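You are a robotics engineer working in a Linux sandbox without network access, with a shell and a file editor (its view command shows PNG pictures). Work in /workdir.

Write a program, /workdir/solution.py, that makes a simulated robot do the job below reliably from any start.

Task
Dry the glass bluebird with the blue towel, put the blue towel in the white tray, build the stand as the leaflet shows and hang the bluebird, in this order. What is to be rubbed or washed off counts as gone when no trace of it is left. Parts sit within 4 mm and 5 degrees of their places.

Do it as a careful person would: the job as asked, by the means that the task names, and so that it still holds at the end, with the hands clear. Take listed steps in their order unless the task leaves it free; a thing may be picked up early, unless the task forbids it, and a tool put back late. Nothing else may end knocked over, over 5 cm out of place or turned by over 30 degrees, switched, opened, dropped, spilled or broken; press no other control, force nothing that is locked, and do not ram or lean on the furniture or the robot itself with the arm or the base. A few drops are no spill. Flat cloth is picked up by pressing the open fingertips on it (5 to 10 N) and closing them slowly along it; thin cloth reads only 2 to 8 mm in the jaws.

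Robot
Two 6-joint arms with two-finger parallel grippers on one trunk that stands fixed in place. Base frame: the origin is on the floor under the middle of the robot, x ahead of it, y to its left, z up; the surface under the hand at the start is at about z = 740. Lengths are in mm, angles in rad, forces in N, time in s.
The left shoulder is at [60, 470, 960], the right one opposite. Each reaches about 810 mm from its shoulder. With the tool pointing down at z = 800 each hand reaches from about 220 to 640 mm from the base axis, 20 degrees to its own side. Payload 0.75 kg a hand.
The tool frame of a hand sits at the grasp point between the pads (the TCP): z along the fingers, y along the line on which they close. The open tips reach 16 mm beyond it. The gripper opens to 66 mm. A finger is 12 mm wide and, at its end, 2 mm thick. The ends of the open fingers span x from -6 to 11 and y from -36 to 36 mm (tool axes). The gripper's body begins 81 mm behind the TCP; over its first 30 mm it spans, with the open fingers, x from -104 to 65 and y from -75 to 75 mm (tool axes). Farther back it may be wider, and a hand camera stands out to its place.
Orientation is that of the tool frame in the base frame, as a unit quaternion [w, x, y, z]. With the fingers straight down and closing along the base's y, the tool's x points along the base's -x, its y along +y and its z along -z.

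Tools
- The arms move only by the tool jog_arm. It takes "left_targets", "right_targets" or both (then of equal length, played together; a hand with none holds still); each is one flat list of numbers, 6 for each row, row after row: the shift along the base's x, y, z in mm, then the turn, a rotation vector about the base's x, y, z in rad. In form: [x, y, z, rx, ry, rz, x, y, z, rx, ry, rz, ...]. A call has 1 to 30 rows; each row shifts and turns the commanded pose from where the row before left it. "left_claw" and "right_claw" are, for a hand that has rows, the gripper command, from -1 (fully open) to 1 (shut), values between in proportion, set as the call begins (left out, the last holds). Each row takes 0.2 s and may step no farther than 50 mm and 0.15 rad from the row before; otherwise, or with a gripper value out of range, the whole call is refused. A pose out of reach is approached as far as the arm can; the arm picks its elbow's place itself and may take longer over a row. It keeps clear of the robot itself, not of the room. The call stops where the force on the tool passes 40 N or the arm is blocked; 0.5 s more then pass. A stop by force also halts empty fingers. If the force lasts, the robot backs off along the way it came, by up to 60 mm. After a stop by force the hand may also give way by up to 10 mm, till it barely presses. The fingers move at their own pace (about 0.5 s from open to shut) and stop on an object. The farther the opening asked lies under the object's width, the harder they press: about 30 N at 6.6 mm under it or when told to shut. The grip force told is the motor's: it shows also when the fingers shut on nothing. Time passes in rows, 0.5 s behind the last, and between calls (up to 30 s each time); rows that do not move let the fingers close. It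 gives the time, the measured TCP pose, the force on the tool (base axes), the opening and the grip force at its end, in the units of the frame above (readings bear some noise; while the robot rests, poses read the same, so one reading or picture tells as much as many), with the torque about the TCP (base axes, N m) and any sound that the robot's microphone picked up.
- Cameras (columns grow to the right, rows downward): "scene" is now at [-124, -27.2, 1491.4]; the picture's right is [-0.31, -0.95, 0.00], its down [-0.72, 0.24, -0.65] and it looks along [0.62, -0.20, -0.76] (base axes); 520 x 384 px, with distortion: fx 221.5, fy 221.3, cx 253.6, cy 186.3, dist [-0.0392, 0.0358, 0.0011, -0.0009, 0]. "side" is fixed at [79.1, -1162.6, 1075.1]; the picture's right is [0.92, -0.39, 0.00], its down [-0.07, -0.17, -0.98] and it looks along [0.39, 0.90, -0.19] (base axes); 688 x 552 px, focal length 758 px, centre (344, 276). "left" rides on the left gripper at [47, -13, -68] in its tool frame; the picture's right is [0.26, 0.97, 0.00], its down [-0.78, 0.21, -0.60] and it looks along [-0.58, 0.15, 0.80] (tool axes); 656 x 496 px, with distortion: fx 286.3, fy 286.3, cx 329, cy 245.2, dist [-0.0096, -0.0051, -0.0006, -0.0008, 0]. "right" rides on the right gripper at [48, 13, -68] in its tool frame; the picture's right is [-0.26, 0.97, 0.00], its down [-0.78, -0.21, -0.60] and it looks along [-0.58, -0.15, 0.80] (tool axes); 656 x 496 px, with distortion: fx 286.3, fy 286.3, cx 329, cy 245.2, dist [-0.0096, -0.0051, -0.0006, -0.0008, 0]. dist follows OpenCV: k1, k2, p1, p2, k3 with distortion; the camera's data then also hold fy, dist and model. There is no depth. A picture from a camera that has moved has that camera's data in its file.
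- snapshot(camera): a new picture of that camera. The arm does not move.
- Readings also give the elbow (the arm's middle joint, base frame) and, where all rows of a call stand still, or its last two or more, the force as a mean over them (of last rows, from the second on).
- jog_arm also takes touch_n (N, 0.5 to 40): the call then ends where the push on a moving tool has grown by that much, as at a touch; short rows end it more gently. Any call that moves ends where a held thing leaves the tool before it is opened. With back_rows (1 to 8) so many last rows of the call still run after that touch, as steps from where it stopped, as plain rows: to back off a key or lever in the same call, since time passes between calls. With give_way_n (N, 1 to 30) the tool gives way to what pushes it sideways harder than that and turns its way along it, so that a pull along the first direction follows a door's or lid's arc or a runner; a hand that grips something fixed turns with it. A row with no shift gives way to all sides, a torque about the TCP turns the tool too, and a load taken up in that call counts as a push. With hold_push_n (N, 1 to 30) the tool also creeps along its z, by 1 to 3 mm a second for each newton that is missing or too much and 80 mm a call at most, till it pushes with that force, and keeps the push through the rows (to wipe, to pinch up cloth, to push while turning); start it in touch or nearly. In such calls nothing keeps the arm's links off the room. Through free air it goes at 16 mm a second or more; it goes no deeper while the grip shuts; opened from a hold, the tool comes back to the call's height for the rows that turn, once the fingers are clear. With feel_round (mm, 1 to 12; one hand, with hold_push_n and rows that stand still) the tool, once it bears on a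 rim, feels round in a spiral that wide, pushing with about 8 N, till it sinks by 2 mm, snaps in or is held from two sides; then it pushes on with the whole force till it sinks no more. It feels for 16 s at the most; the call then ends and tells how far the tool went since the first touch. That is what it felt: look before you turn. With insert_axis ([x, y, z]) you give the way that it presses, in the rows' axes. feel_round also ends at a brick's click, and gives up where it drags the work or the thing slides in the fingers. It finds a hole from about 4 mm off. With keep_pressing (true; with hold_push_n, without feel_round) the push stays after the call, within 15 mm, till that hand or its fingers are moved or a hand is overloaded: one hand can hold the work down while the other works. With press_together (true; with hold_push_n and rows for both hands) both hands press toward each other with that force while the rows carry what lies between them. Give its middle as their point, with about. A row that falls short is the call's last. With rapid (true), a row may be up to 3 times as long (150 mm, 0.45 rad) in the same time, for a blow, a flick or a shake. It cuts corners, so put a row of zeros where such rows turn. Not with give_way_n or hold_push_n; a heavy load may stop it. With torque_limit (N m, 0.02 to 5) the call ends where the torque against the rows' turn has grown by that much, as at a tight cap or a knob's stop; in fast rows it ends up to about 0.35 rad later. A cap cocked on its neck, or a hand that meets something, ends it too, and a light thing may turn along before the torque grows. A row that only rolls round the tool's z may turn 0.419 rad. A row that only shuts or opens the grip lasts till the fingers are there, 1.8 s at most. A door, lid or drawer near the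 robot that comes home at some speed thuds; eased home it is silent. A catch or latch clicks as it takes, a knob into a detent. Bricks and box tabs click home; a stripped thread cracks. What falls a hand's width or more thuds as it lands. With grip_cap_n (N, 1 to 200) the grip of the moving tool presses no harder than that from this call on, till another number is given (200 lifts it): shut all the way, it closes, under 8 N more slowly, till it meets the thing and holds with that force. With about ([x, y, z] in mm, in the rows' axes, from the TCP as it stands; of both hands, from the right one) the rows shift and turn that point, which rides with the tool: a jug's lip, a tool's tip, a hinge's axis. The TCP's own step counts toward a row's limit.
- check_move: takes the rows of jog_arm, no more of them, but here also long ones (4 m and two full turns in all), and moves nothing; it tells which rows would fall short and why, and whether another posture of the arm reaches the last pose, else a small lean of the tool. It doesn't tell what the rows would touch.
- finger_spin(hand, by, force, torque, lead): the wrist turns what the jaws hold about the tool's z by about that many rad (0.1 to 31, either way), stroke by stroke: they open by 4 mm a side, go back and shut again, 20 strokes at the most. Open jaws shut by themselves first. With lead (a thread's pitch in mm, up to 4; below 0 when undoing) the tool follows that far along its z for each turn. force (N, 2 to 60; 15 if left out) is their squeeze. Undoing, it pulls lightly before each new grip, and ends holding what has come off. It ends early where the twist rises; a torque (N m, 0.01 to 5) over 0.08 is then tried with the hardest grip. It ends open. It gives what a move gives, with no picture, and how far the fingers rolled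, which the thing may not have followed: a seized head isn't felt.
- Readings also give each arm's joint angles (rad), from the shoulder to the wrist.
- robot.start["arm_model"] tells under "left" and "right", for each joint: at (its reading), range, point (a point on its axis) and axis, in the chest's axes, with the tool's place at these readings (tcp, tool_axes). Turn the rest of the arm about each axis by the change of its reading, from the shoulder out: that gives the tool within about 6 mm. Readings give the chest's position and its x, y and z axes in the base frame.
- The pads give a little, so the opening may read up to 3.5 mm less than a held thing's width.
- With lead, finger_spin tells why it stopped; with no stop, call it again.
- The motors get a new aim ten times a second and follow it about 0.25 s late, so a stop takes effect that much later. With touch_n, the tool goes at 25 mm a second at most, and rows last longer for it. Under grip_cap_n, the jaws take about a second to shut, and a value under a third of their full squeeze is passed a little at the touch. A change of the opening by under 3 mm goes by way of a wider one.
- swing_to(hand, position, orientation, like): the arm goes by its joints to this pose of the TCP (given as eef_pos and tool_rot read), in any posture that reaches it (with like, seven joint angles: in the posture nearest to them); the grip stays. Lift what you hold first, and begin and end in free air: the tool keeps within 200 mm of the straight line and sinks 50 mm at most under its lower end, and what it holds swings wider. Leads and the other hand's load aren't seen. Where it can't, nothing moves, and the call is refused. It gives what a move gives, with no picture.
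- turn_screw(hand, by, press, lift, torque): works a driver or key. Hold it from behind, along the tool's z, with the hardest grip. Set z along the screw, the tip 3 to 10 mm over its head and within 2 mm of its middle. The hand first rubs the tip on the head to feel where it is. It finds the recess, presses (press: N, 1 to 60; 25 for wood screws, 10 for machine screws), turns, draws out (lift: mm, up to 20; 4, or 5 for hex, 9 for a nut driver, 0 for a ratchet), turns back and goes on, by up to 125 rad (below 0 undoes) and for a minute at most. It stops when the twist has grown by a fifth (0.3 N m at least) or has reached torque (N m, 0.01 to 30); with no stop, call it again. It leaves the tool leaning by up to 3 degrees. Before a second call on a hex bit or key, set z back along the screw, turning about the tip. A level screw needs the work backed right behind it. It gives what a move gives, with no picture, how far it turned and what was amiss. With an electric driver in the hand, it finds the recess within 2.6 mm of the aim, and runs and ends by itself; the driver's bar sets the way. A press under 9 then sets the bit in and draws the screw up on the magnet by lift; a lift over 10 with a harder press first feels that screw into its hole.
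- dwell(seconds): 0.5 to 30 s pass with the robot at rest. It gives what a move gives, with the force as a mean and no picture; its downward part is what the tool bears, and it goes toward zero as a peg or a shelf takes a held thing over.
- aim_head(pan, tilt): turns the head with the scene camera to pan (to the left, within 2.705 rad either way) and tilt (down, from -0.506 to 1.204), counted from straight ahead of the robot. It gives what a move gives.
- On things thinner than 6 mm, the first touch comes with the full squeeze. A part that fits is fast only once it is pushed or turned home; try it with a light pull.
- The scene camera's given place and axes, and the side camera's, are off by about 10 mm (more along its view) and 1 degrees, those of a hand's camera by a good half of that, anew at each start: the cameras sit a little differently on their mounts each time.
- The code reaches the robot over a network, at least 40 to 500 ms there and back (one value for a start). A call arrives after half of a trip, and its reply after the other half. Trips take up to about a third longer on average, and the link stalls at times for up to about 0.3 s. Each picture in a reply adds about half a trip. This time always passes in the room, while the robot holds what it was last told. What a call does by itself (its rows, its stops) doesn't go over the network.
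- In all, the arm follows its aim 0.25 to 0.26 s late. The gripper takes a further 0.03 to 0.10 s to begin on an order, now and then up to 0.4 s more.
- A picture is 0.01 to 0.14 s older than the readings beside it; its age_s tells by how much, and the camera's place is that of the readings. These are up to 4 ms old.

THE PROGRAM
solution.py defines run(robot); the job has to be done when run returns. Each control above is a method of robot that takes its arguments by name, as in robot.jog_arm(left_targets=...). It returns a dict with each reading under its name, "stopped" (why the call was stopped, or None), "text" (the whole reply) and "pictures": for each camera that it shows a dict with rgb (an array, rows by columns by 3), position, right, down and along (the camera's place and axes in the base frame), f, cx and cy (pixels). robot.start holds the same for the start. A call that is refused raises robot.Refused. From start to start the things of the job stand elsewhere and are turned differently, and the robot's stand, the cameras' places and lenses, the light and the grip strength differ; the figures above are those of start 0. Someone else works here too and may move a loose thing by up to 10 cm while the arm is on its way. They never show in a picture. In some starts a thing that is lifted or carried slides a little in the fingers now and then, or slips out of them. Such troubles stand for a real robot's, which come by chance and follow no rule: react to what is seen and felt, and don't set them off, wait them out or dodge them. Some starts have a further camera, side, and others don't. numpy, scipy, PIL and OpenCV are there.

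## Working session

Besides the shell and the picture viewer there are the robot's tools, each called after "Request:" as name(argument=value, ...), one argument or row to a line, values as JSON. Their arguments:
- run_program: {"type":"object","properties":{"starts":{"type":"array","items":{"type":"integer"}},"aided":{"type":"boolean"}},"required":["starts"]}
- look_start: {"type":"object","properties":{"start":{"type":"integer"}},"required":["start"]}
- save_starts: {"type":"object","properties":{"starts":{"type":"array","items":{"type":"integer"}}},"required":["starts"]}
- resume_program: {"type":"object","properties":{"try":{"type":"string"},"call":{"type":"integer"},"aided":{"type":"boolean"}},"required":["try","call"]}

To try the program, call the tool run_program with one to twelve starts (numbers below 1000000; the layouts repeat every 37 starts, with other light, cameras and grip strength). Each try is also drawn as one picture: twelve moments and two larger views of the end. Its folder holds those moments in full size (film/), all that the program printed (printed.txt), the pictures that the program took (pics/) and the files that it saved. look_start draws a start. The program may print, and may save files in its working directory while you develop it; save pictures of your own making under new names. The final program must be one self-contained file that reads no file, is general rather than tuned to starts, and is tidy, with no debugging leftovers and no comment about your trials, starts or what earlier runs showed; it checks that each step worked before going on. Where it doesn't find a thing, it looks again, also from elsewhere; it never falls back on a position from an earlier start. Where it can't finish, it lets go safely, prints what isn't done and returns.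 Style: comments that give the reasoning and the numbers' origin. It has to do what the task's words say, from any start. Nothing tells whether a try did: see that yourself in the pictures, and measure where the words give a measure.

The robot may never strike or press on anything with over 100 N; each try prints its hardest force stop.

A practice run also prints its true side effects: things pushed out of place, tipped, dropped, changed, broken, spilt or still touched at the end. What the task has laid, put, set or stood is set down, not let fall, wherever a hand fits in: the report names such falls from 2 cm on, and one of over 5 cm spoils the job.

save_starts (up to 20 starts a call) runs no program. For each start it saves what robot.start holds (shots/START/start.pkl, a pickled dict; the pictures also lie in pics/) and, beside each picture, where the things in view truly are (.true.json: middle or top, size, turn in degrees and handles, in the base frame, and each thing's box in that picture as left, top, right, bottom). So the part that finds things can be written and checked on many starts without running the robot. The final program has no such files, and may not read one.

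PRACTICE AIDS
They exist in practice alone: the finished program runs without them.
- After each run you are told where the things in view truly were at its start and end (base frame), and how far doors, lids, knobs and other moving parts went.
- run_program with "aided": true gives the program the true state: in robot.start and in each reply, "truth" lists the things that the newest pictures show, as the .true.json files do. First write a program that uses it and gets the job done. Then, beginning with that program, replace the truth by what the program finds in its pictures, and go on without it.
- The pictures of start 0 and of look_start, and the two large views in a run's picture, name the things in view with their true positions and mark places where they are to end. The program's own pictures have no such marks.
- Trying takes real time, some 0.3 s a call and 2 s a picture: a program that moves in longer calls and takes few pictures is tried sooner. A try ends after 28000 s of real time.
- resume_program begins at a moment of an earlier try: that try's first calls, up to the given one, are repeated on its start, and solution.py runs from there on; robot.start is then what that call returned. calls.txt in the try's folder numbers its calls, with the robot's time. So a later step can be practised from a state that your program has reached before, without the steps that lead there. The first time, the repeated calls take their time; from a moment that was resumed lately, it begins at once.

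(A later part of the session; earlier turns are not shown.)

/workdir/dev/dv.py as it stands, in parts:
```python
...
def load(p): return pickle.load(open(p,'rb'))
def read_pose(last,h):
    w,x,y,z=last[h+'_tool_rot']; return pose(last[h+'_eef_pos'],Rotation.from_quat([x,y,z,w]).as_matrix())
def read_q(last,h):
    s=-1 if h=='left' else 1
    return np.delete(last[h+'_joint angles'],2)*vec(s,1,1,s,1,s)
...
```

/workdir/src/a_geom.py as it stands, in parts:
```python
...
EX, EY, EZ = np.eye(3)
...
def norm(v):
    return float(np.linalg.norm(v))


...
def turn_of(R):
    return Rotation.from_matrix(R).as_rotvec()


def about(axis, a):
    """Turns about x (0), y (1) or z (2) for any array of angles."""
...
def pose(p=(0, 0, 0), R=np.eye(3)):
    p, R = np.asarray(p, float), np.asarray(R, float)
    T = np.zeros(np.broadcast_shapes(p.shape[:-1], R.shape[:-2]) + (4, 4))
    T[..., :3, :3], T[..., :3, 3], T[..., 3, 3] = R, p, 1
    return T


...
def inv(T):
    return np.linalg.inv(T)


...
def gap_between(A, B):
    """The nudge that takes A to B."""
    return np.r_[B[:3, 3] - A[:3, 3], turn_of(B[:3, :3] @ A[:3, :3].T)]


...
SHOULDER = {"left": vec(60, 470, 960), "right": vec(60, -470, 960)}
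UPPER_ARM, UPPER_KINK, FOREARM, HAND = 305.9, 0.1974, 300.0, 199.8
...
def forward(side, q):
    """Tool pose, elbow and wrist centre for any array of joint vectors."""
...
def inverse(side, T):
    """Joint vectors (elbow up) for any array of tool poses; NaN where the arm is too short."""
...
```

```bash
cd /workdir; cat > dev/t2.py <<'E'
exec(open('/workdir/dev/dv.py').read())
C=[c for c in load('dev/cal.pkl') if c['share']>0.85]
def frames(h,q):
    F=[];T=pose(SHOULDER[h]); F.append(T)
    T=T@pose(R=about(2,q[0])); F.append(T)
    T=T@pose(R=about(1,q[1]+UPPER_KINK)); F.append(T)
    T=T@pose((0,0,UPPER_ARM),about(1,q[2]-UPPER_KINK)); F.append(T)
    T=T@pose((0,0,FOREARM),about(2,q[3])); F.append(T)
    T=T@pose(R=about(1,q[4])); F.append(T)
    T=T@pose(R=about(2,q[5])); F.append(T)
    T=T@pose((0,0,HAND)); F.append(T)
    return F
AX=[2,1,1,2,1,2]
def columns(c):
    h=c['h']; Tr=read_pose(c['last'],h); q=inverse(h,Tr); F=frames(h,q); P=(Tr@c['mount'])[:3,3]
    cols={}
    tw=lambda a,o: np.r_[np.cross(a,P-o),a]
    for k,T in enumerate(F):
        for j in range(3):
            cols[f'r{k}{"xyz"[j]}']=tw(T[:3,j],T[:3,3])*1e-3
            cols[f't{k}{"xyz"[j]}']=np.r_[T[:3,j],0,0,0]
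    # gravity
    m=[(F[2]@pose((0,0,170)),0.79),(F[3]@pose((0,0,110)),0.32),(F[4]@pose((0,0,-50)),0.41),(F[5]@pose((0,0,45)),0.12),(F[6]@pose((-15,0,95)),0.6)]
    for j in range(6):
        T=F[j+1]; a=T[:3,AX[j]]
        tau=sum((np.cross((M[:3,3]-T[:3,3])/1000,[0,0,-9.81*w]) for M,w in m[max(j-1,0):]))
        cols[f'g{j}']=tw(a,T[:3,3])*(tau@a)*1e-3
        cols[f's{j}']=tw(a,T[:3,3])*np.tanh(tau@a/0.05)*1e-3
        cols[f'k{j}']=tw(a,T[:3,3])*q[j]*1e-3
        cols[f'sin{j}']=tw(a,T[:3,3])*np.sin(q[j])*1e-3
        cols[f'cos{j}']=tw(a,T[:3,3])*np.cos(q[j])*1e-3
        dq=inverse(h,c['cmd'][h])[j]-q[j]
        cols[f'e{j}']=tw(a,T[:3,3])*dq
        if j==5: cols['gT']=np.r_[np.cross(tau,P-F[7][:3,3]),tau]*1e-3
    return cols,gap_between(Tr@c['mount'],c['cam'])
for i in range(4):
    G=[c for c in C if c['i']==i]; D=[columns(c) for c in G]; names=list(D[0][0])
    W=[np.linalg.cholesky(np.linalg.inv(np.linalg.inv(c['info'])+np.diag([.2]*3+[.001]*3)**2)).T for c in G]
    A=np.vstack([w@np.array([d[0][n] for n in names]).T for w,d in zip(W,D)]); y=np.concatenate([w@d[1] for w,d in zip(W,D)])
    sel=[]; print(i,len(G),'start',np.sqrt((y**2).mean()))
    for it in range(16):
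        best=min(((np.linalg.lstsq(A[:,sel+[k]],y,rcond=None)[1].sum() or 1e18,k) for k in range(len(names)) if k not in sel)); sel.append(best[1])
        for rep in range(2):
          for p in range(len(sel)):
            o=sel[:p]+sel[p+1:]
            sel[p]=min(((np.linalg.lstsq(A[:,o+[k]],y,rcond=None)[1].sum() or 1e18,k) for k in range(len(names)) if k not in o))[1]
        x=np.linalg.lstsq(A[:,sel],y,rcond=None)[0]; 
        if it in(2,5,8,11,15): print('  %.2f'%np.sqrt(((A[:,sel]@x-y)**2).mean()),' '.join('%s=%.1f'%(names[k],v) for k,v in zip(sel,x)))
    x=np.linalg.lstsq(A,y,rcond=1e-6)[0]; print('  all',np.sqrt(((A@x-y)**2).mean()))
E
python3 dev/t2.py
```

```text
0 29 start 15.068239751298018
  6.50 r7z=-46.1 t3z=-4.5 r2x=-8.2
  1.86 r5z=-37.8 r4y=18.1 t1y=5.4 r3z=-23.6 r1y=-6.6 t6x=0.9
  1.16 r5z=-22.9 r4y=21.3 r0z=17.9 r4z=-21.0 k5=1.7 r6y=4.1 t0z=-4.7 k0=7.0 r0x=-18.4
  1.00 r7z=-23.1 r4y=22.2 r0z=20.0 r4z=-16.9 k3=-2.7 r6y=3.7 t0z=-6.0 k0=8.1 r0x=-23.6 k1=2.5 t4y=-0.8 s4=0.9
  0.74 r7z=-33.4 r4y=22.1 r0z=3.1 r3z=-18.4 k3=-2.0 t0x=1.7 t0z=-4.2 t1x=3.7 r0x=-13.8 t0y=5.6 cos1=-3.9 s4=1.1 t6x=1.3 sin5=-1.4 r4x=1.2 cos3=-1.5
  all 0.5324297753561203
1 25 start 31.657834313453275
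  6.11 r3z=87.1 cos0=-45.7 t2x=-3.5
  2.32 r4z=83.0 t3x=3.3 t5z=-6.5 cos4=-20.2 r0z=-28.1 gT=-19.8
  0.87 r3z=85.2 g1=-1.2 r0x=-5.5 r4y=-19.8 r0z=-38.1 r7z=-12.4 t6x=1.2 gT=-24.0 t0x=-8.9
  0.78 r3z=85.9 g1=-1.1 r0x=-5.1 r4y=-18.9 r0z=-39.8 r7z=-13.4 t6x=1.1 gT=-26.0 t0x=-8.6 sin3=-1.8 k0=2.1 r4x=0.9
  0.72 r3z=85.8 g1=-1.0 r0x=-3.9 r4y=-19.3 r0z=-36.4 r5z=-12.5 t6x=1.1 gT=-23.8 t0x=-8.1 t1y=0.8 t1x=1.2 r4x=1.2 k5=0.6 t0y=-2.3 t6y=0.3 r7x=1.5
  all 0.5257777020811613
2 30 start 17.1684803065499
  5.36 r7z=63.5 cos4=18.6 sin2=-4.9
  1.84 r7z=48.1 sin0=8.1 r4y=16.0 r4z=18.4 r3y=-10.5 t3x=2.9
  1.28 r5z=50.8 r0z=-5.4 r4y=17.0 r3z=16.8 r1y=-13.2 t0z=-7.3 t6x=1.4 s3=-2.5 t2z=1.8
  1.18 r5z=51.1 r0z=-5.1 r4y=20.3 r4z=17.4 r1y=-13.0 t0z=-6.5 r7y=-2.2 s3=-2.1 t2z=2.3 cos4=-4.4 t6x=1.6 r0y=2.4
  1.11 r5z=50.2 r0z=-7.2 r4y=20.0 r3z=18.0 r1y=-13.6 t0z=-6.1 t6x=2.2 s3=-2.1 t2z=2.1 cos4=-3.9 r6y=-2.8 r0y=4.0 t1y=-1.5 t0y=1.3 t0x=1.8 r3x=-1.5
  all 0.746071251704372
3 21 start 14.856521325736104
  3.87 r3z=50.6 t0x=7.1 t0y=-11.2
  1.82 r3z=53.6 r0z=-21.6 t1x=-3.2 g1=-0.5 r5z=-27.6 t6x=1.4
  1.39 r4z=54.1 r0z=-26.1 t0x=-3.6 cos1=-4.0 r5z=-31.8 r7y=-16.8 r6y=9.9 r4y=4.0 cos2=-4.7
  1.27 r4z=51.6 r0z=-26.1 t0x=-3.2 g2=-2.8 r7z=-27.9 r5x=-2.9 t6x=1.4 r4y=4.5 k2=3.4 r2x=-3.6 gT=-21.0 t0y=-1.9
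  1.15 r4z=51.7 r0z=-25.2 t0x=-3.6 cos1=-9.1 r5z=-26.9 r5x=-2.9 t6x=1.4 r4y=4.0 k2=2.4 r2x=-2.9 gT=-21.9 t0y=-2.6 s5=3.0 e3=0.0 e1=-0.0 t3z=2.7
  all 0.5888936043626147
```

```bash
cd /workdir; python3 - <<'E'
s=open('dev/t2.py').read()
s=s[:s.index('for i in range(4):')]+'''
def run(spec,verbose=False):
  tot=[]
  for pair in ((0,1),(2,3)):
    G=[c for c in C if c['i'] in pair]; D=[columns(c) for c in G]; names=list(spec); n=len(names)
    rows=[]
    for c,d in zip(G,D):
        A=np.zeros((6,2*n+3)); k=c['i']%2
        A[:,k*n:k*n+n]=np.array([d[0][m] for m in names]).T
        A[0,-3]=A[1,-2]=1; A[:,-1]=np.r_[np.cross(EZ,c['cam'][:3,3]-c['B'][:3,3]),EZ]*1e-3
        w=np.linalg.cholesky(np.linalg.inv(np.linalg.inv(c['info'])+np.diag([.2]*3+[.001]*3)**2)).T
        rows.append((w@A,w@d[1],A,d[1],c))
    P=np.diag(1/np.r_[list(spec.values())*2,.3,.3,5])
    def solve(rs):
        A=np.vstack([r[0] for r in rs]+[P]); y=np.concatenate([r[1] for r in rs]+[np.zeros(len(P))])
        x=np.linalg.lstsq(A,y,rcond=None)[0]; return x,A,y
    x,A,y=solve(rows); ev=((A@x-y)**2).sum()+np.linalg.slogdet(A.T@A)[1]-2*np.log(np.diag(P)).sum()
    tot.append(ev)
    if verbose:
        sd=np.sqrt(np.diag(np.linalg.inv(A.T@A)))
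        for k in (0,1): print(' '.join('%s=%.1f(%.1f)'%(m,v,e) for m,v,e in zip(names,x[k*n:],sd[k*n:])))
        print(x[-3:],'rms',np.sqrt(((A@x-y)**2).mean()))
        rng=np.random.default_rng(0)
        for K in (6,12,24,50):
            E=[]
            for rep in range(20):
                p=rng.permutation(len(rows)); x=solve([rows[i] for i in p[:K]])[0]
                for i in p[K:]:
                    r=rows[i]; e=r[3]-r[2]@x; lever=r[4]['B'][:3,3]+[0,0,25]-r[4]['cam'][:3,3]
                    E.append([norm(e[:3]+np.cross(e[3:],lever)),np.degrees(norm(e[3:]))])
            print(K,np.median(E,0),np.percentile(E,90,axis=0))
  return np.array(tot)
base=dict(r0z=30,r1y=15,r2y=15,r3z=50,r4y=25,r5z=40,t7x=1.5,t7y=.3,t7z=.4,r7x=2,r7y=4,r7z=2)
e0=run(base,True); print(e0)
cur=dict(base)
for it in range(8):
    e0=run(cur).sum(); res=[]
    for n in columns(C[0])[0]:
        if n in cur: continue
        for sg in ((1,4) if n[0]=='t' else (.05,.3) if n[0]=='e' else (2,10)):
            res.append((round(run({**cur,n:sg}).sum()-e0),n,sg))
    res.sort(); print(res[:5]); cur[res[0][1]]=res[0][2]
run(cur,True)
'''
s=s.replace("def columns(c):\n","def columns(c):\n    if 'cols' not in c: c['cols']=columns_(c)\n    return c['cols']\ndef columns_(c):\n")
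open('dev/t2.py','w').write(s)
E
time python3 dev/t2.py
```

```text
r0z=14.1(0.3) r1y=-3.3(10.6) r2y=-3.3(10.6) r3z=-21.7(0.3) r4y=19.6(0.3) r5z=-38.5(2.1) t7x=1.9(0.1) t7y=-0.1(0.1) t7z=-0.0(0.2) r7x=3.0(0.5) r7y=-3.5(0.5) r7z=-0.1(2.0)
r0z=-27.6(0.3) r1y=-1.4(10.6) r2y=-1.4(10.6) r3z=84.0(0.3) r4y=-17.1(0.3) r5z=-14.0(2.1) t7x=2.0(0.1) t7y=0.1(0.1) t7z=-1.9(0.2) r7x=0.9(0.6) r7y=-8.5(0.5) r7z=-0.0(2.0)
[ -1.91  -3.12 -14.11] rms 1.4956231284807435
6 [1.59 0.55] [8.56 1.92]
12 [0.99 0.43] [2.96 0.76]
24 [0.76 0.38] [1.42 0.68]
50 [0.75 0.37] [1.24 0.6 ]
r0z=-4.2(0.3) r1y=-2.3(10.6) r2y=-2.3(10.6) r3z=17.7(0.3) r4y=13.2(0.3) r5z=45.0(2.2) t7x=1.7(0.1) t7y=0.0(0.1) t7z=1.2(0.2) r7x=-0.2(0.5) r7y=-6.3(0.4) r7z=0.1(2.0)
r0z=-19.9(0.3) r1y=-1.2(10.6) r2y=-1.2(10.6) r3z=53.9(0.4) r4y=4.2(0.4) r5z=-30.4(2.2) t7x=2.1(0.1) t7y=0.3(0.1) t7z=-1.2(0.2) r7x=1.2(0.6) r7y=-7.7(0.6) r7z=-0.1(2.0)
[ 0.13 -1.8  -5.72] rms 1.5102337948405657
6 [1.54 0.47] [4.17 0.91]
12 [1.05 0.37] [1.95 0.65]
24 [0.91 0.32] [1.73 0.61]
50 [1.03 0.28] [1.37 0.51]
[932.28 905.53]
[(-333, 't0y', 4), (-297, 't1x', 4), (-291, 't0y', 1), (-288, 't1x', 1), (-249, 't0x', 4)]
[(-138, 't1x', 4), (-135, 't0z', 4), (-135, 't1z', 4), (-128, 't1x', 1), (-124, 'r0y', 10)]
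[(-102, 'r0y', 10), (-90, 'r0y', 2), (-70, 't0z', 4), (-70, 't1z', 4), (-62, 't0z', 1)]
[(-72, 't0z', 4), (-72, 't1z', 4), (-63, 't0z', 1), (-63, 't1z', 1), (-55, 'gT', 10)]
[(-35, 'cos2', 2), (-33, 't3z', 1), (-33, 't4z', 1), (-31, 'gT', 10), (-28, 'k2', 2)]
[(-38, 'gT', 10), (-19, 't0x', 4), (-17, 'gT', 2), (-16, 'sin5', 2), (-13, 'r0x', 10)]
[(-23, 't0x', 4), (-16, 't0x', 1), (-11, 'e3', 0.05), (-9, 'r3x', 2), (-7, 't1y', 1)]
[(-9, 'e3', 0.05), (-7, 'r3x', 2), (-5, 'r2x', 2), (-5, 's5', 2), (-3, 'cos3', 2)]
r0z=6.4(3.4) r1y=-8.1(10.6) r2y=-8.1(10.6) r3z=-20.9(0.3) r4y=21.9(0.4) r5z=-33.8(2.3) t7x=1.3(0.1) t7y=-0.2(0.1) t7z=-0.1(0.3) r7x=-0.2(0.6) r7y=0.4(0.9) r7z=-0.1(2.0) t0y=2.5(1.5) t1x=1.9(0.5) r0y=9.4(1.1) t0z=-2.3(0.5) cos2=-0.1(0.4) gT=-9.0(2.5) t0x=1.3(1.7) e3=-0.0(0.0)
r0z=-29.8(3.4) r1y=-1.7(10.6) r2y=-1.7(10.6) r3z=85.1(0.4) r4y=-18.5(0.4) r5z=-9.5(2.3) t7x=1.2(0.1) t7y=0.2(0.1) t7z=-0.1(0.3) r7x=1.5(0.7) r7y=-1.8(1.0) r7z=-0.0(2.0) t0y=-4.7(1.5) t1x=1.6(0.5) r0y=-6.0(1.1) t0z=-1.8(0.6) cos2=-2.1(0.5) gT=-11.3(2.4) t0x=-6.3(1.7) e3=0.0(0.0)
[-0.03 -0.01 -5.24] rms 0.758118868037475
6 [1.01 0.37] [6.65 1.48]
12 [0.63 0.26] [1.25 0.52]
24 [0.54 0.23] [0.95 0.42]
50 [0.57 0.23] [1.   0.48]
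r0z=-8.2(3.4) r1y=-4.6(10.6) r2y=-4.6(10.6) r3z=17.6(0.3) r4y=15.9(0.4) r5z=46.9(2.3) t7x=1.2(0.1) t7y=-0.0(0.1) t7z=0.5(0.3) r7x=-1.4(0.6) r7y=-2.3(0.9) r7z=0.1(2.0) t0y=2.1(1.5) t1x=2.8(0.5) r0y=1.9(1.1) t0z=-2.8(0.6) cos2=0.4(0.4) gT=-7.9(2.5) t0x=0.4(1.7) e3=0.0(0.0)
r0z=-20.3(3.5) r1y=-0.4(10.6) r2y=-0.4(10.6) r3z=54.7(0.5) r4y=3.5(0.5) r5z=-26.6(2.7) t7x=1.7(0.1) t7y=0.4(0.1) t7z=0.0(0.3) r7x=1.0(0.7) r7y=-3.9(1.1) r7z=-0.1(2.0) t0y=-2.9(1.6) t1x=0.8(0.8) r0y=-3.1(1.4) t0z=0.0(0.7) cos2=-3.3(0.5) gT=-9.9(3.3) t0x=-1.8(1.7) e3=0.1(0.0)
[-0.01 -0.   -0.66] rms 1.1636677110601386
6 [1.26 0.43] [4.17 1.06]
12 [0.9  0.34] [1.69 0.62]
24 [0.8  0.32] [1.62 0.55]
50 [0.8  0.24] [1.57 0.45]
real	0m11.521s
user	0m19.464s
sys	0m0.081s
```

```bash
cd /workdir; sed -i 's/r1y=15,r2y=15/r1y=15,r3y=15/' dev/t2.py; python3 dev/t2.py; cp dev/t2.py dev/errmodel.py
```

```text
r0z=13.0(0.4) r1y=-3.6(0.6) r3y=-4.2(0.8) r3z=-21.6(0.3) r4y=20.7(0.3) r5z=-38.1(2.1) t7x=1.8(0.1) t7y=-0.1(0.1) t7z=-0.4(0.2) r7x=3.1(0.5) r7y=-3.0(0.5) r7z=-0.1(2.0)
r0z=-28.4(0.4) r1y=-6.4(0.6) r3y=5.0(0.7) r3z=84.4(0.3) r4y=-18.3(0.3) r5z=-13.4(2.1) t7x=2.1(0.1) t7y=0.1(0.1) t7z=-1.6(0.2) r7x=1.2(0.6) r7y=-9.2(0.5) r7z=-0.0(2.0)
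[ -1.77  -2.14 -12.34] rms 1.4244124882495859
6 [1.42 0.53] [7.68 2.16]
12 [0.92 0.42] [2.23 0.77]
24 [0.73 0.39] [1.44 0.68]
50 [0.68 0.4 ] [1.26 0.6 ]
r0z=-5.1(0.3) r1y=1.3(0.7) r3y=-7.7(0.8) r3z=17.9(0.3) r4y=15.1(0.3) r5z=45.4(2.2) t7x=1.5(0.1) t7y=0.0(0.1) t7z=0.3(0.2) r7x=-0.2(0.5) r7y=-5.5(0.5) r7z=0.1(2.0)
r0z=-21.6(0.4) r1y=-7.0(0.8) r3y=6.0(0.9) r3z=54.1(0.4) r4y=2.6(0.4) r5z=-30.7(2.2) t7x=2.3(0.1) t7y=0.3(0.1) t7z=-0.4(0.2) r7x=1.1(0.6) r7y=-8.0(0.6) r7z=-0.1(2.0)
[-0.13 -0.62 -3.92] rms 1.3680876634645565
6 [1.36 0.45] [4.53 1.02]
12 [0.95 0.35] [1.78 0.62]
24 [0.87 0.32] [1.54 0.56]
50 [0.9  0.29] [1.46 0.46]
[869.85 779.38]
[(-253, 't0y', 4), (-221, 't0y', 1), (-151, 't0x', 4), (-149, 't1x', 4), (-139, 't0z', 4)]
[(-111, 'r0y', 10), (-98, 'r0y', 2), (-78, 't0z', 4), (-78, 't1z', 4), (-67, 't0z', 1)]
[(-83, 't0z', 4), (-83, 't1z', 4), (-70, 't0z', 1), (-70, 't1z', 1), (-58, 't3z', 1)]
[(-29, 'gT', 10), (-24, 'k0', 2), (-21, 'cos0', 2), (-21, 'sin0', 2), (-21, 'sin5', 2)]
[(-26, 'k0', 2), (-26, 't1x', 1), (-24, 't1x', 4), (-23, 'sin0', 2), (-22, 'cos0', 2)]
[(-24, 'g2', 2), (-23, 'cos2', 2), (-23, 'k2', 2), (-23, 't3z', 1), (-23, 't4z', 1)]
[(-12, 'e3', 0.05), (-10, 'r3x', 2), (-8, 'cos3', 2), (-7, 'r2x', 2), (-6, 't0x', 4)]
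[(-9, 'r3x', 2), (-5, 't0x', 4), (-5, 't1y', 1), (-5, 't2y', 1), (-5, 't3y', 1)]
r0z=15.1(1.1) r1y=-15.3(1.5) r3y=0.5(1.7) r3z=-20.8(0.4) r4y=22.2(0.6) r5z=-35.1(2.3) t7x=1.3(0.1) t7y=-0.3(0.1) t7z=-0.2(0.3) r7x=-0.5(0.6) r7y=0.4(0.9) r7z=-0.1(2.0) t0y=-1.2(0.5) r0y=8.8(1.1) t0z=-2.5(0.6) gT=-8.4(2.5) k0=2.9(0.9) g2=-0.4(0.5) e3=-0.0(0.0) r3x=0.4(0.6)
r0z=-22.6(1.2) r1y=-6.4(1.5) r3y=8.0(1.8) r3z=85.2(0.4) r4y=-17.6(0.6) r5z=-7.8(2.3) t7x=1.2(0.1) t7y=0.2(0.1) t7z=-0.3(0.3) r7x=2.2(0.7) r7y=-1.8(1.0) r7z=-0.0(2.0) t0y=-6.7(0.5) r0y=-6.0(1.2) t0z=-2.8(0.6) gT=-9.8(2.4) k0=3.1(1.0) g2=-1.9(0.6) e3=0.0(0.0) r3x=0.6(0.6)
[ -0.47  -0.04 -12.52] rms 0.7822096448475212
6 [1.01 0.39] [6.7  1.56]
12 [0.65 0.25] [1.23 0.53]
24 [0.55 0.23] [1.   0.44]
50 [0.56 0.22] [1.09 0.52]
r0z=-3.2(1.1) r1y=-8.6(1.5) r3y=-2.2(1.6) r3z=17.3(0.4) r4y=16.3(0.6) r5z=48.1(2.3) t7x=1.2(0.1) t7y=-0.0(0.1) t7z=0.3(0.3) r7x=-1.0(0.6) r7y=-2.2(0.9) r7z=0.1(2.0) t0y=-1.3(0.5) r0y=3.0(1.1) t0z=-2.9(0.5) gT=-7.3(2.4) k0=2.8(0.9) g2=-0.0(0.5) e3=0.0(0.0) r3x=-1.8(0.6)
r0z=-18.2(1.3) r1y=-7.1(1.8) r3y=14.4(2.2) r3z=54.4(0.5) r4y=4.5(0.6) r5z=-28.7(2.5) t7x=1.8(0.1) t7y=0.4(0.1) t7z=-0.2(0.3) r7x=1.2(0.7) r7y=-4.1(1.1) r7z=-0.1(2.0) t0y=-2.6(0.6) r0y=-1.0(1.5) t0z=-1.8(0.7) gT=-8.4(3.2) k0=0.9(1.1) g2=-3.5(0.7) e3=0.1(0.0) r3x=1.8(0.7)
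[ 0.23 -0.02 -3.95] rms 1.154720790682818
6 [1.29 0.44] [4.26 1.02]
12 [0.94 0.33] [1.73 0.61]
24 [0.79 0.31] [1.57 0.55]
50 [0.8  0.22] [1.44 0.43]
```

```bash
cd /workdir; python3 - <<'E'
s=open('dev/errmodel.py').read()
s=s[:s.index("base=dict(")]
s=s.replace("h=c['h']; Tr=read_pose(c['last'],h);","h=c['h']; Tr=READ(c);")
s+='''
full=dict(r0z=30,r1y=15,r3y=15,r3z=50,r4y=25,r5z=40,t7x=1.5,t7y=.3,t7z=.4,r7x=2,r7y=4,r7z=2,t0x=3,t0y=3,t0z=3,r0x=6,r0y=6,gT=10,k0=3,g1=1,g2=2,t3z=1,t2z=1)
NM={}
for i in range(4):
    G=[c for c in C if c['i']==i]; M=np.array([inv(read_pose(c['last'],c['h']))@c['told'] for c in G])
    NM[i]=pose(M[:,:3,3].mean(0),Rotation.from_matrix(M[:,:3,:3]).mean().as_matrix())
    print(M[:,:3,3].mean(0),M[:,:3,3].std(0),1000*np.array([turn_of(m[:3,:3]@NM[i][:3,:3].T) for m in M]).std(0),np.round(turn_of(NM[i][:3,:3]),4).tolist())
    print('  joints-ik',1000*np.array([read_q(c['last'],c['h'])-inverse(c['h'],read_pose(c['last'],c['h'])) for c in G]).std(0),1000*np.array([read_q(c['last'],c['h'])-inverse(c['h'],read_pose(c['last'],c['h'])) for c in G]).mean(0))
for READ in (lambda c:read_pose(c['last'],c['h']),lambda c:c['told']@inv(NM[c['i']]),lambda c:forward(c['h'],read_q(c['last'],c['h']))[0]):
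    for c in C: c.pop('cols',None)
    print(run(full,False))
READ=lambda c:c['told']@inv(NM[c['i']])
for c in C: c.pop('cols',None)
run(full,True)
print(sorted(set(np.round(np.diff(sorted(set(c['last']['left_joint angles'][5] for c in C))),3))))
'''
open('dev/t2.py','w').write(s)
E
python3 dev/t2.py; python3 - <<'E'
import pickle,numpy as np
C=pickle.load(open('/workdir/dev/cal.pkl','rb'))
for j in (0,1,3,4,5,6):
    q=np.array([c['last']['left_joint angles'][j] for c in C if c['i']==0])
    st=np.linspace(.0012,.004,5000); a=np.abs(np.exp(2j*np.pi*q[None]/st[:,None]).mean(1)); print(j,st[a.argmax()],a.max())
E
```

```text
[ 47.53 -12.15 -67.12] [0.5  0.39 0.25] [1.22 1.29 1.57] [-0.5446, -0.4191, 1.2643]
  joints-ik [0.42 0.89 1.21 2.21 1.5  2.44] [ 0.06  1.8  -2.18  0.18  0.39  0.81]
[ 47.52  11.97 -69.07] [0.6  0.54 0.39] [1.13 1.25 1.83] [-0.4481, -0.5829, 1.7589]
  joints-ik [0.76 0.96 1.49 2.25 1.8  2.56] [-0.01  1.81 -2.16 -0.17  0.75 -1.23]
[ 47.92 -12.07 -67.54] [0.46 0.52 0.33] [1.83 1.59 2.44] [-0.543, -0.4179, 1.2637]
  joints-ik [0.56 0.99 1.58 2.39 1.32 2.52] [ 0.14  1.83 -2.42  0.64  0.85  0.12]
[ 47.05  11.96 -68.77] [0.77 0.65 0.36] [2.24 2.09 2.38] [-0.4487, -0.5819, 1.7605]
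  joints-ik [0.59 0.74 1.94 3.17 1.61 3.28] [ 0.16  1.2  -1.25 -1.11 -0.04  0.38]
[423.02 684.49]
[407.3  411.87]
[644.03 839.5 ]
r0z=7.7(3.1) r1y=-9.0(5.1) r3y=-3.6(3.4) r3z=-20.9(0.4) r4y=21.9(0.6) r5z=-32.9(2.4) t7x=1.2(0.1) t7y=0.3(0.1) t7z=0.4(0.3) r7x=0.1(0.6) r7y=0.7(0.9) r7z=-0.1(2.0) t0x=-0.6(1.5) t0y=1.6(1.3) t0z=-1.9(0.8) r0x=-0.5(2.9) r0y=9.6(2.5) gT=-7.9(3.8) k0=-0.9(1.4) g1=-0.3(0.3) g2=-0.3(0.8) t3z=-0.1(0.6) t2z=1.3(0.5)
r0z=-29.8(3.1) r1y=0.6(5.4) r3y=0.6(3.7) r3z=84.8(0.4) r4y=-18.6(0.6) r5z=-10.1(2.4) t7x=1.3(0.1) t7y=-0.4(0.1) t7z=-0.5(0.3) r7x=2.4(0.7) r7y=-2.0(1.0) r7z=-0.0(2.0) t0x=-6.0(1.5) t0y=-4.0(1.3) t0z=-2.1(0.8) r0x=-0.5(2.9) r0y=-4.4(2.6) gT=-9.5(3.9) k0=1.1(1.4) g1=-0.5(0.4) g2=-1.0(0.9) t3z=0.6(0.6) t2z=0.6(0.6)
[-0.07 -0.02 -6.33] rms 0.7226299588047586
6 [1.01 0.39] [7.29 1.67]
12 [0.57 0.27] [1.23 0.51]
24 [0.46 0.25] [0.94 0.46]
50 [0.44 0.24] [0.87 0.44]
r0z=-6.4(3.1) r1y=-12.0(5.1) r3y=-3.0(3.4) r3z=17.5(0.3) r4y=17.1(0.6) r5z=48.5(2.3) t7x=1.7(0.1) t7y=0.5(0.1) t7z=0.5(0.3) r7x=-0.5(0.6) r7y=-0.4(0.9) r7z=0.1(2.0) t0x=0.5(1.5) t0y=-0.1(1.4) t0z=-2.9(0.8) r0x=5.0(2.8) r0y=6.3(2.7) gT=-11.6(3.8) k0=0.6(1.4) g1=-0.2(0.4) g2=-0.4(0.8) t3z=0.0(0.5) t2z=0.8(0.5)
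r0z=-18.6(3.2) r1y=-7.6(5.8) r3y=4.4(4.2) r3z=53.0(0.5) r4y=4.0(0.7) r5z=-23.4(2.7) t7x=1.2(0.1) t7y=-0.3(0.1) t7z=-0.3(0.4) r7x=1.2(0.7) r7y=-2.7(1.1) r7z=-0.1(2.0) t0x=-2.4(1.6) t0y=-3.5(1.4) t0z=-3.1(0.9) r0x=-0.9(3.1) r0y=-4.1(3.0) gT=-6.3(4.5) k0=0.5(1.6) g1=0.0(0.4) g2=-0.5(1.0) t3z=1.2(0.6) t2z=0.6(0.6)
[-0.02 -0.04 -0.21] rms 0.7573919859340115
6 [0.92 0.37] [3.71 0.99]
12 [0.55 0.3 ] [1.12 0.57]
24 [0.43 0.29] [0.93 0.55]
50 [0.32 0.21] [0.77 0.38]
[np.float64(0.001), np.float64(0.002), np.float64(0.003), np.float64(0.004), np.float64(0.005), np.float64(0.006), np.float64(0.007), np.float64(0.01), np.float64(0.011), np.float64(0.012), np.float64(0.014), np.float64(0.015), np.float64(0.016), np.float64(0.018), np.float64(0.019), np.float64(0.021), np.float64(0.024), np.float64(0.025), np.float64(0.026), np.float64(0.028), np.float64(0.031), np.float64(0.033), np.float64(0.035), np.float64(0.042), np.float64(0.043), np.float64(0.052), np.float64(0.053), np.float64(0.054), np.float64(0.066), np.float64(0.176), np.float64(0.334)]
0 0.0023409481896379276 0.6414812922231738
1 0.00234374874974995 0.6243188449362066
3 0.002341508301660332 0.5485576035216477
4 0.0023420684136827366 0.6706185246311751
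5 0.0023409481896379276 0.5279098138719704
6 0.002341508301660332 0.526190853725423
```

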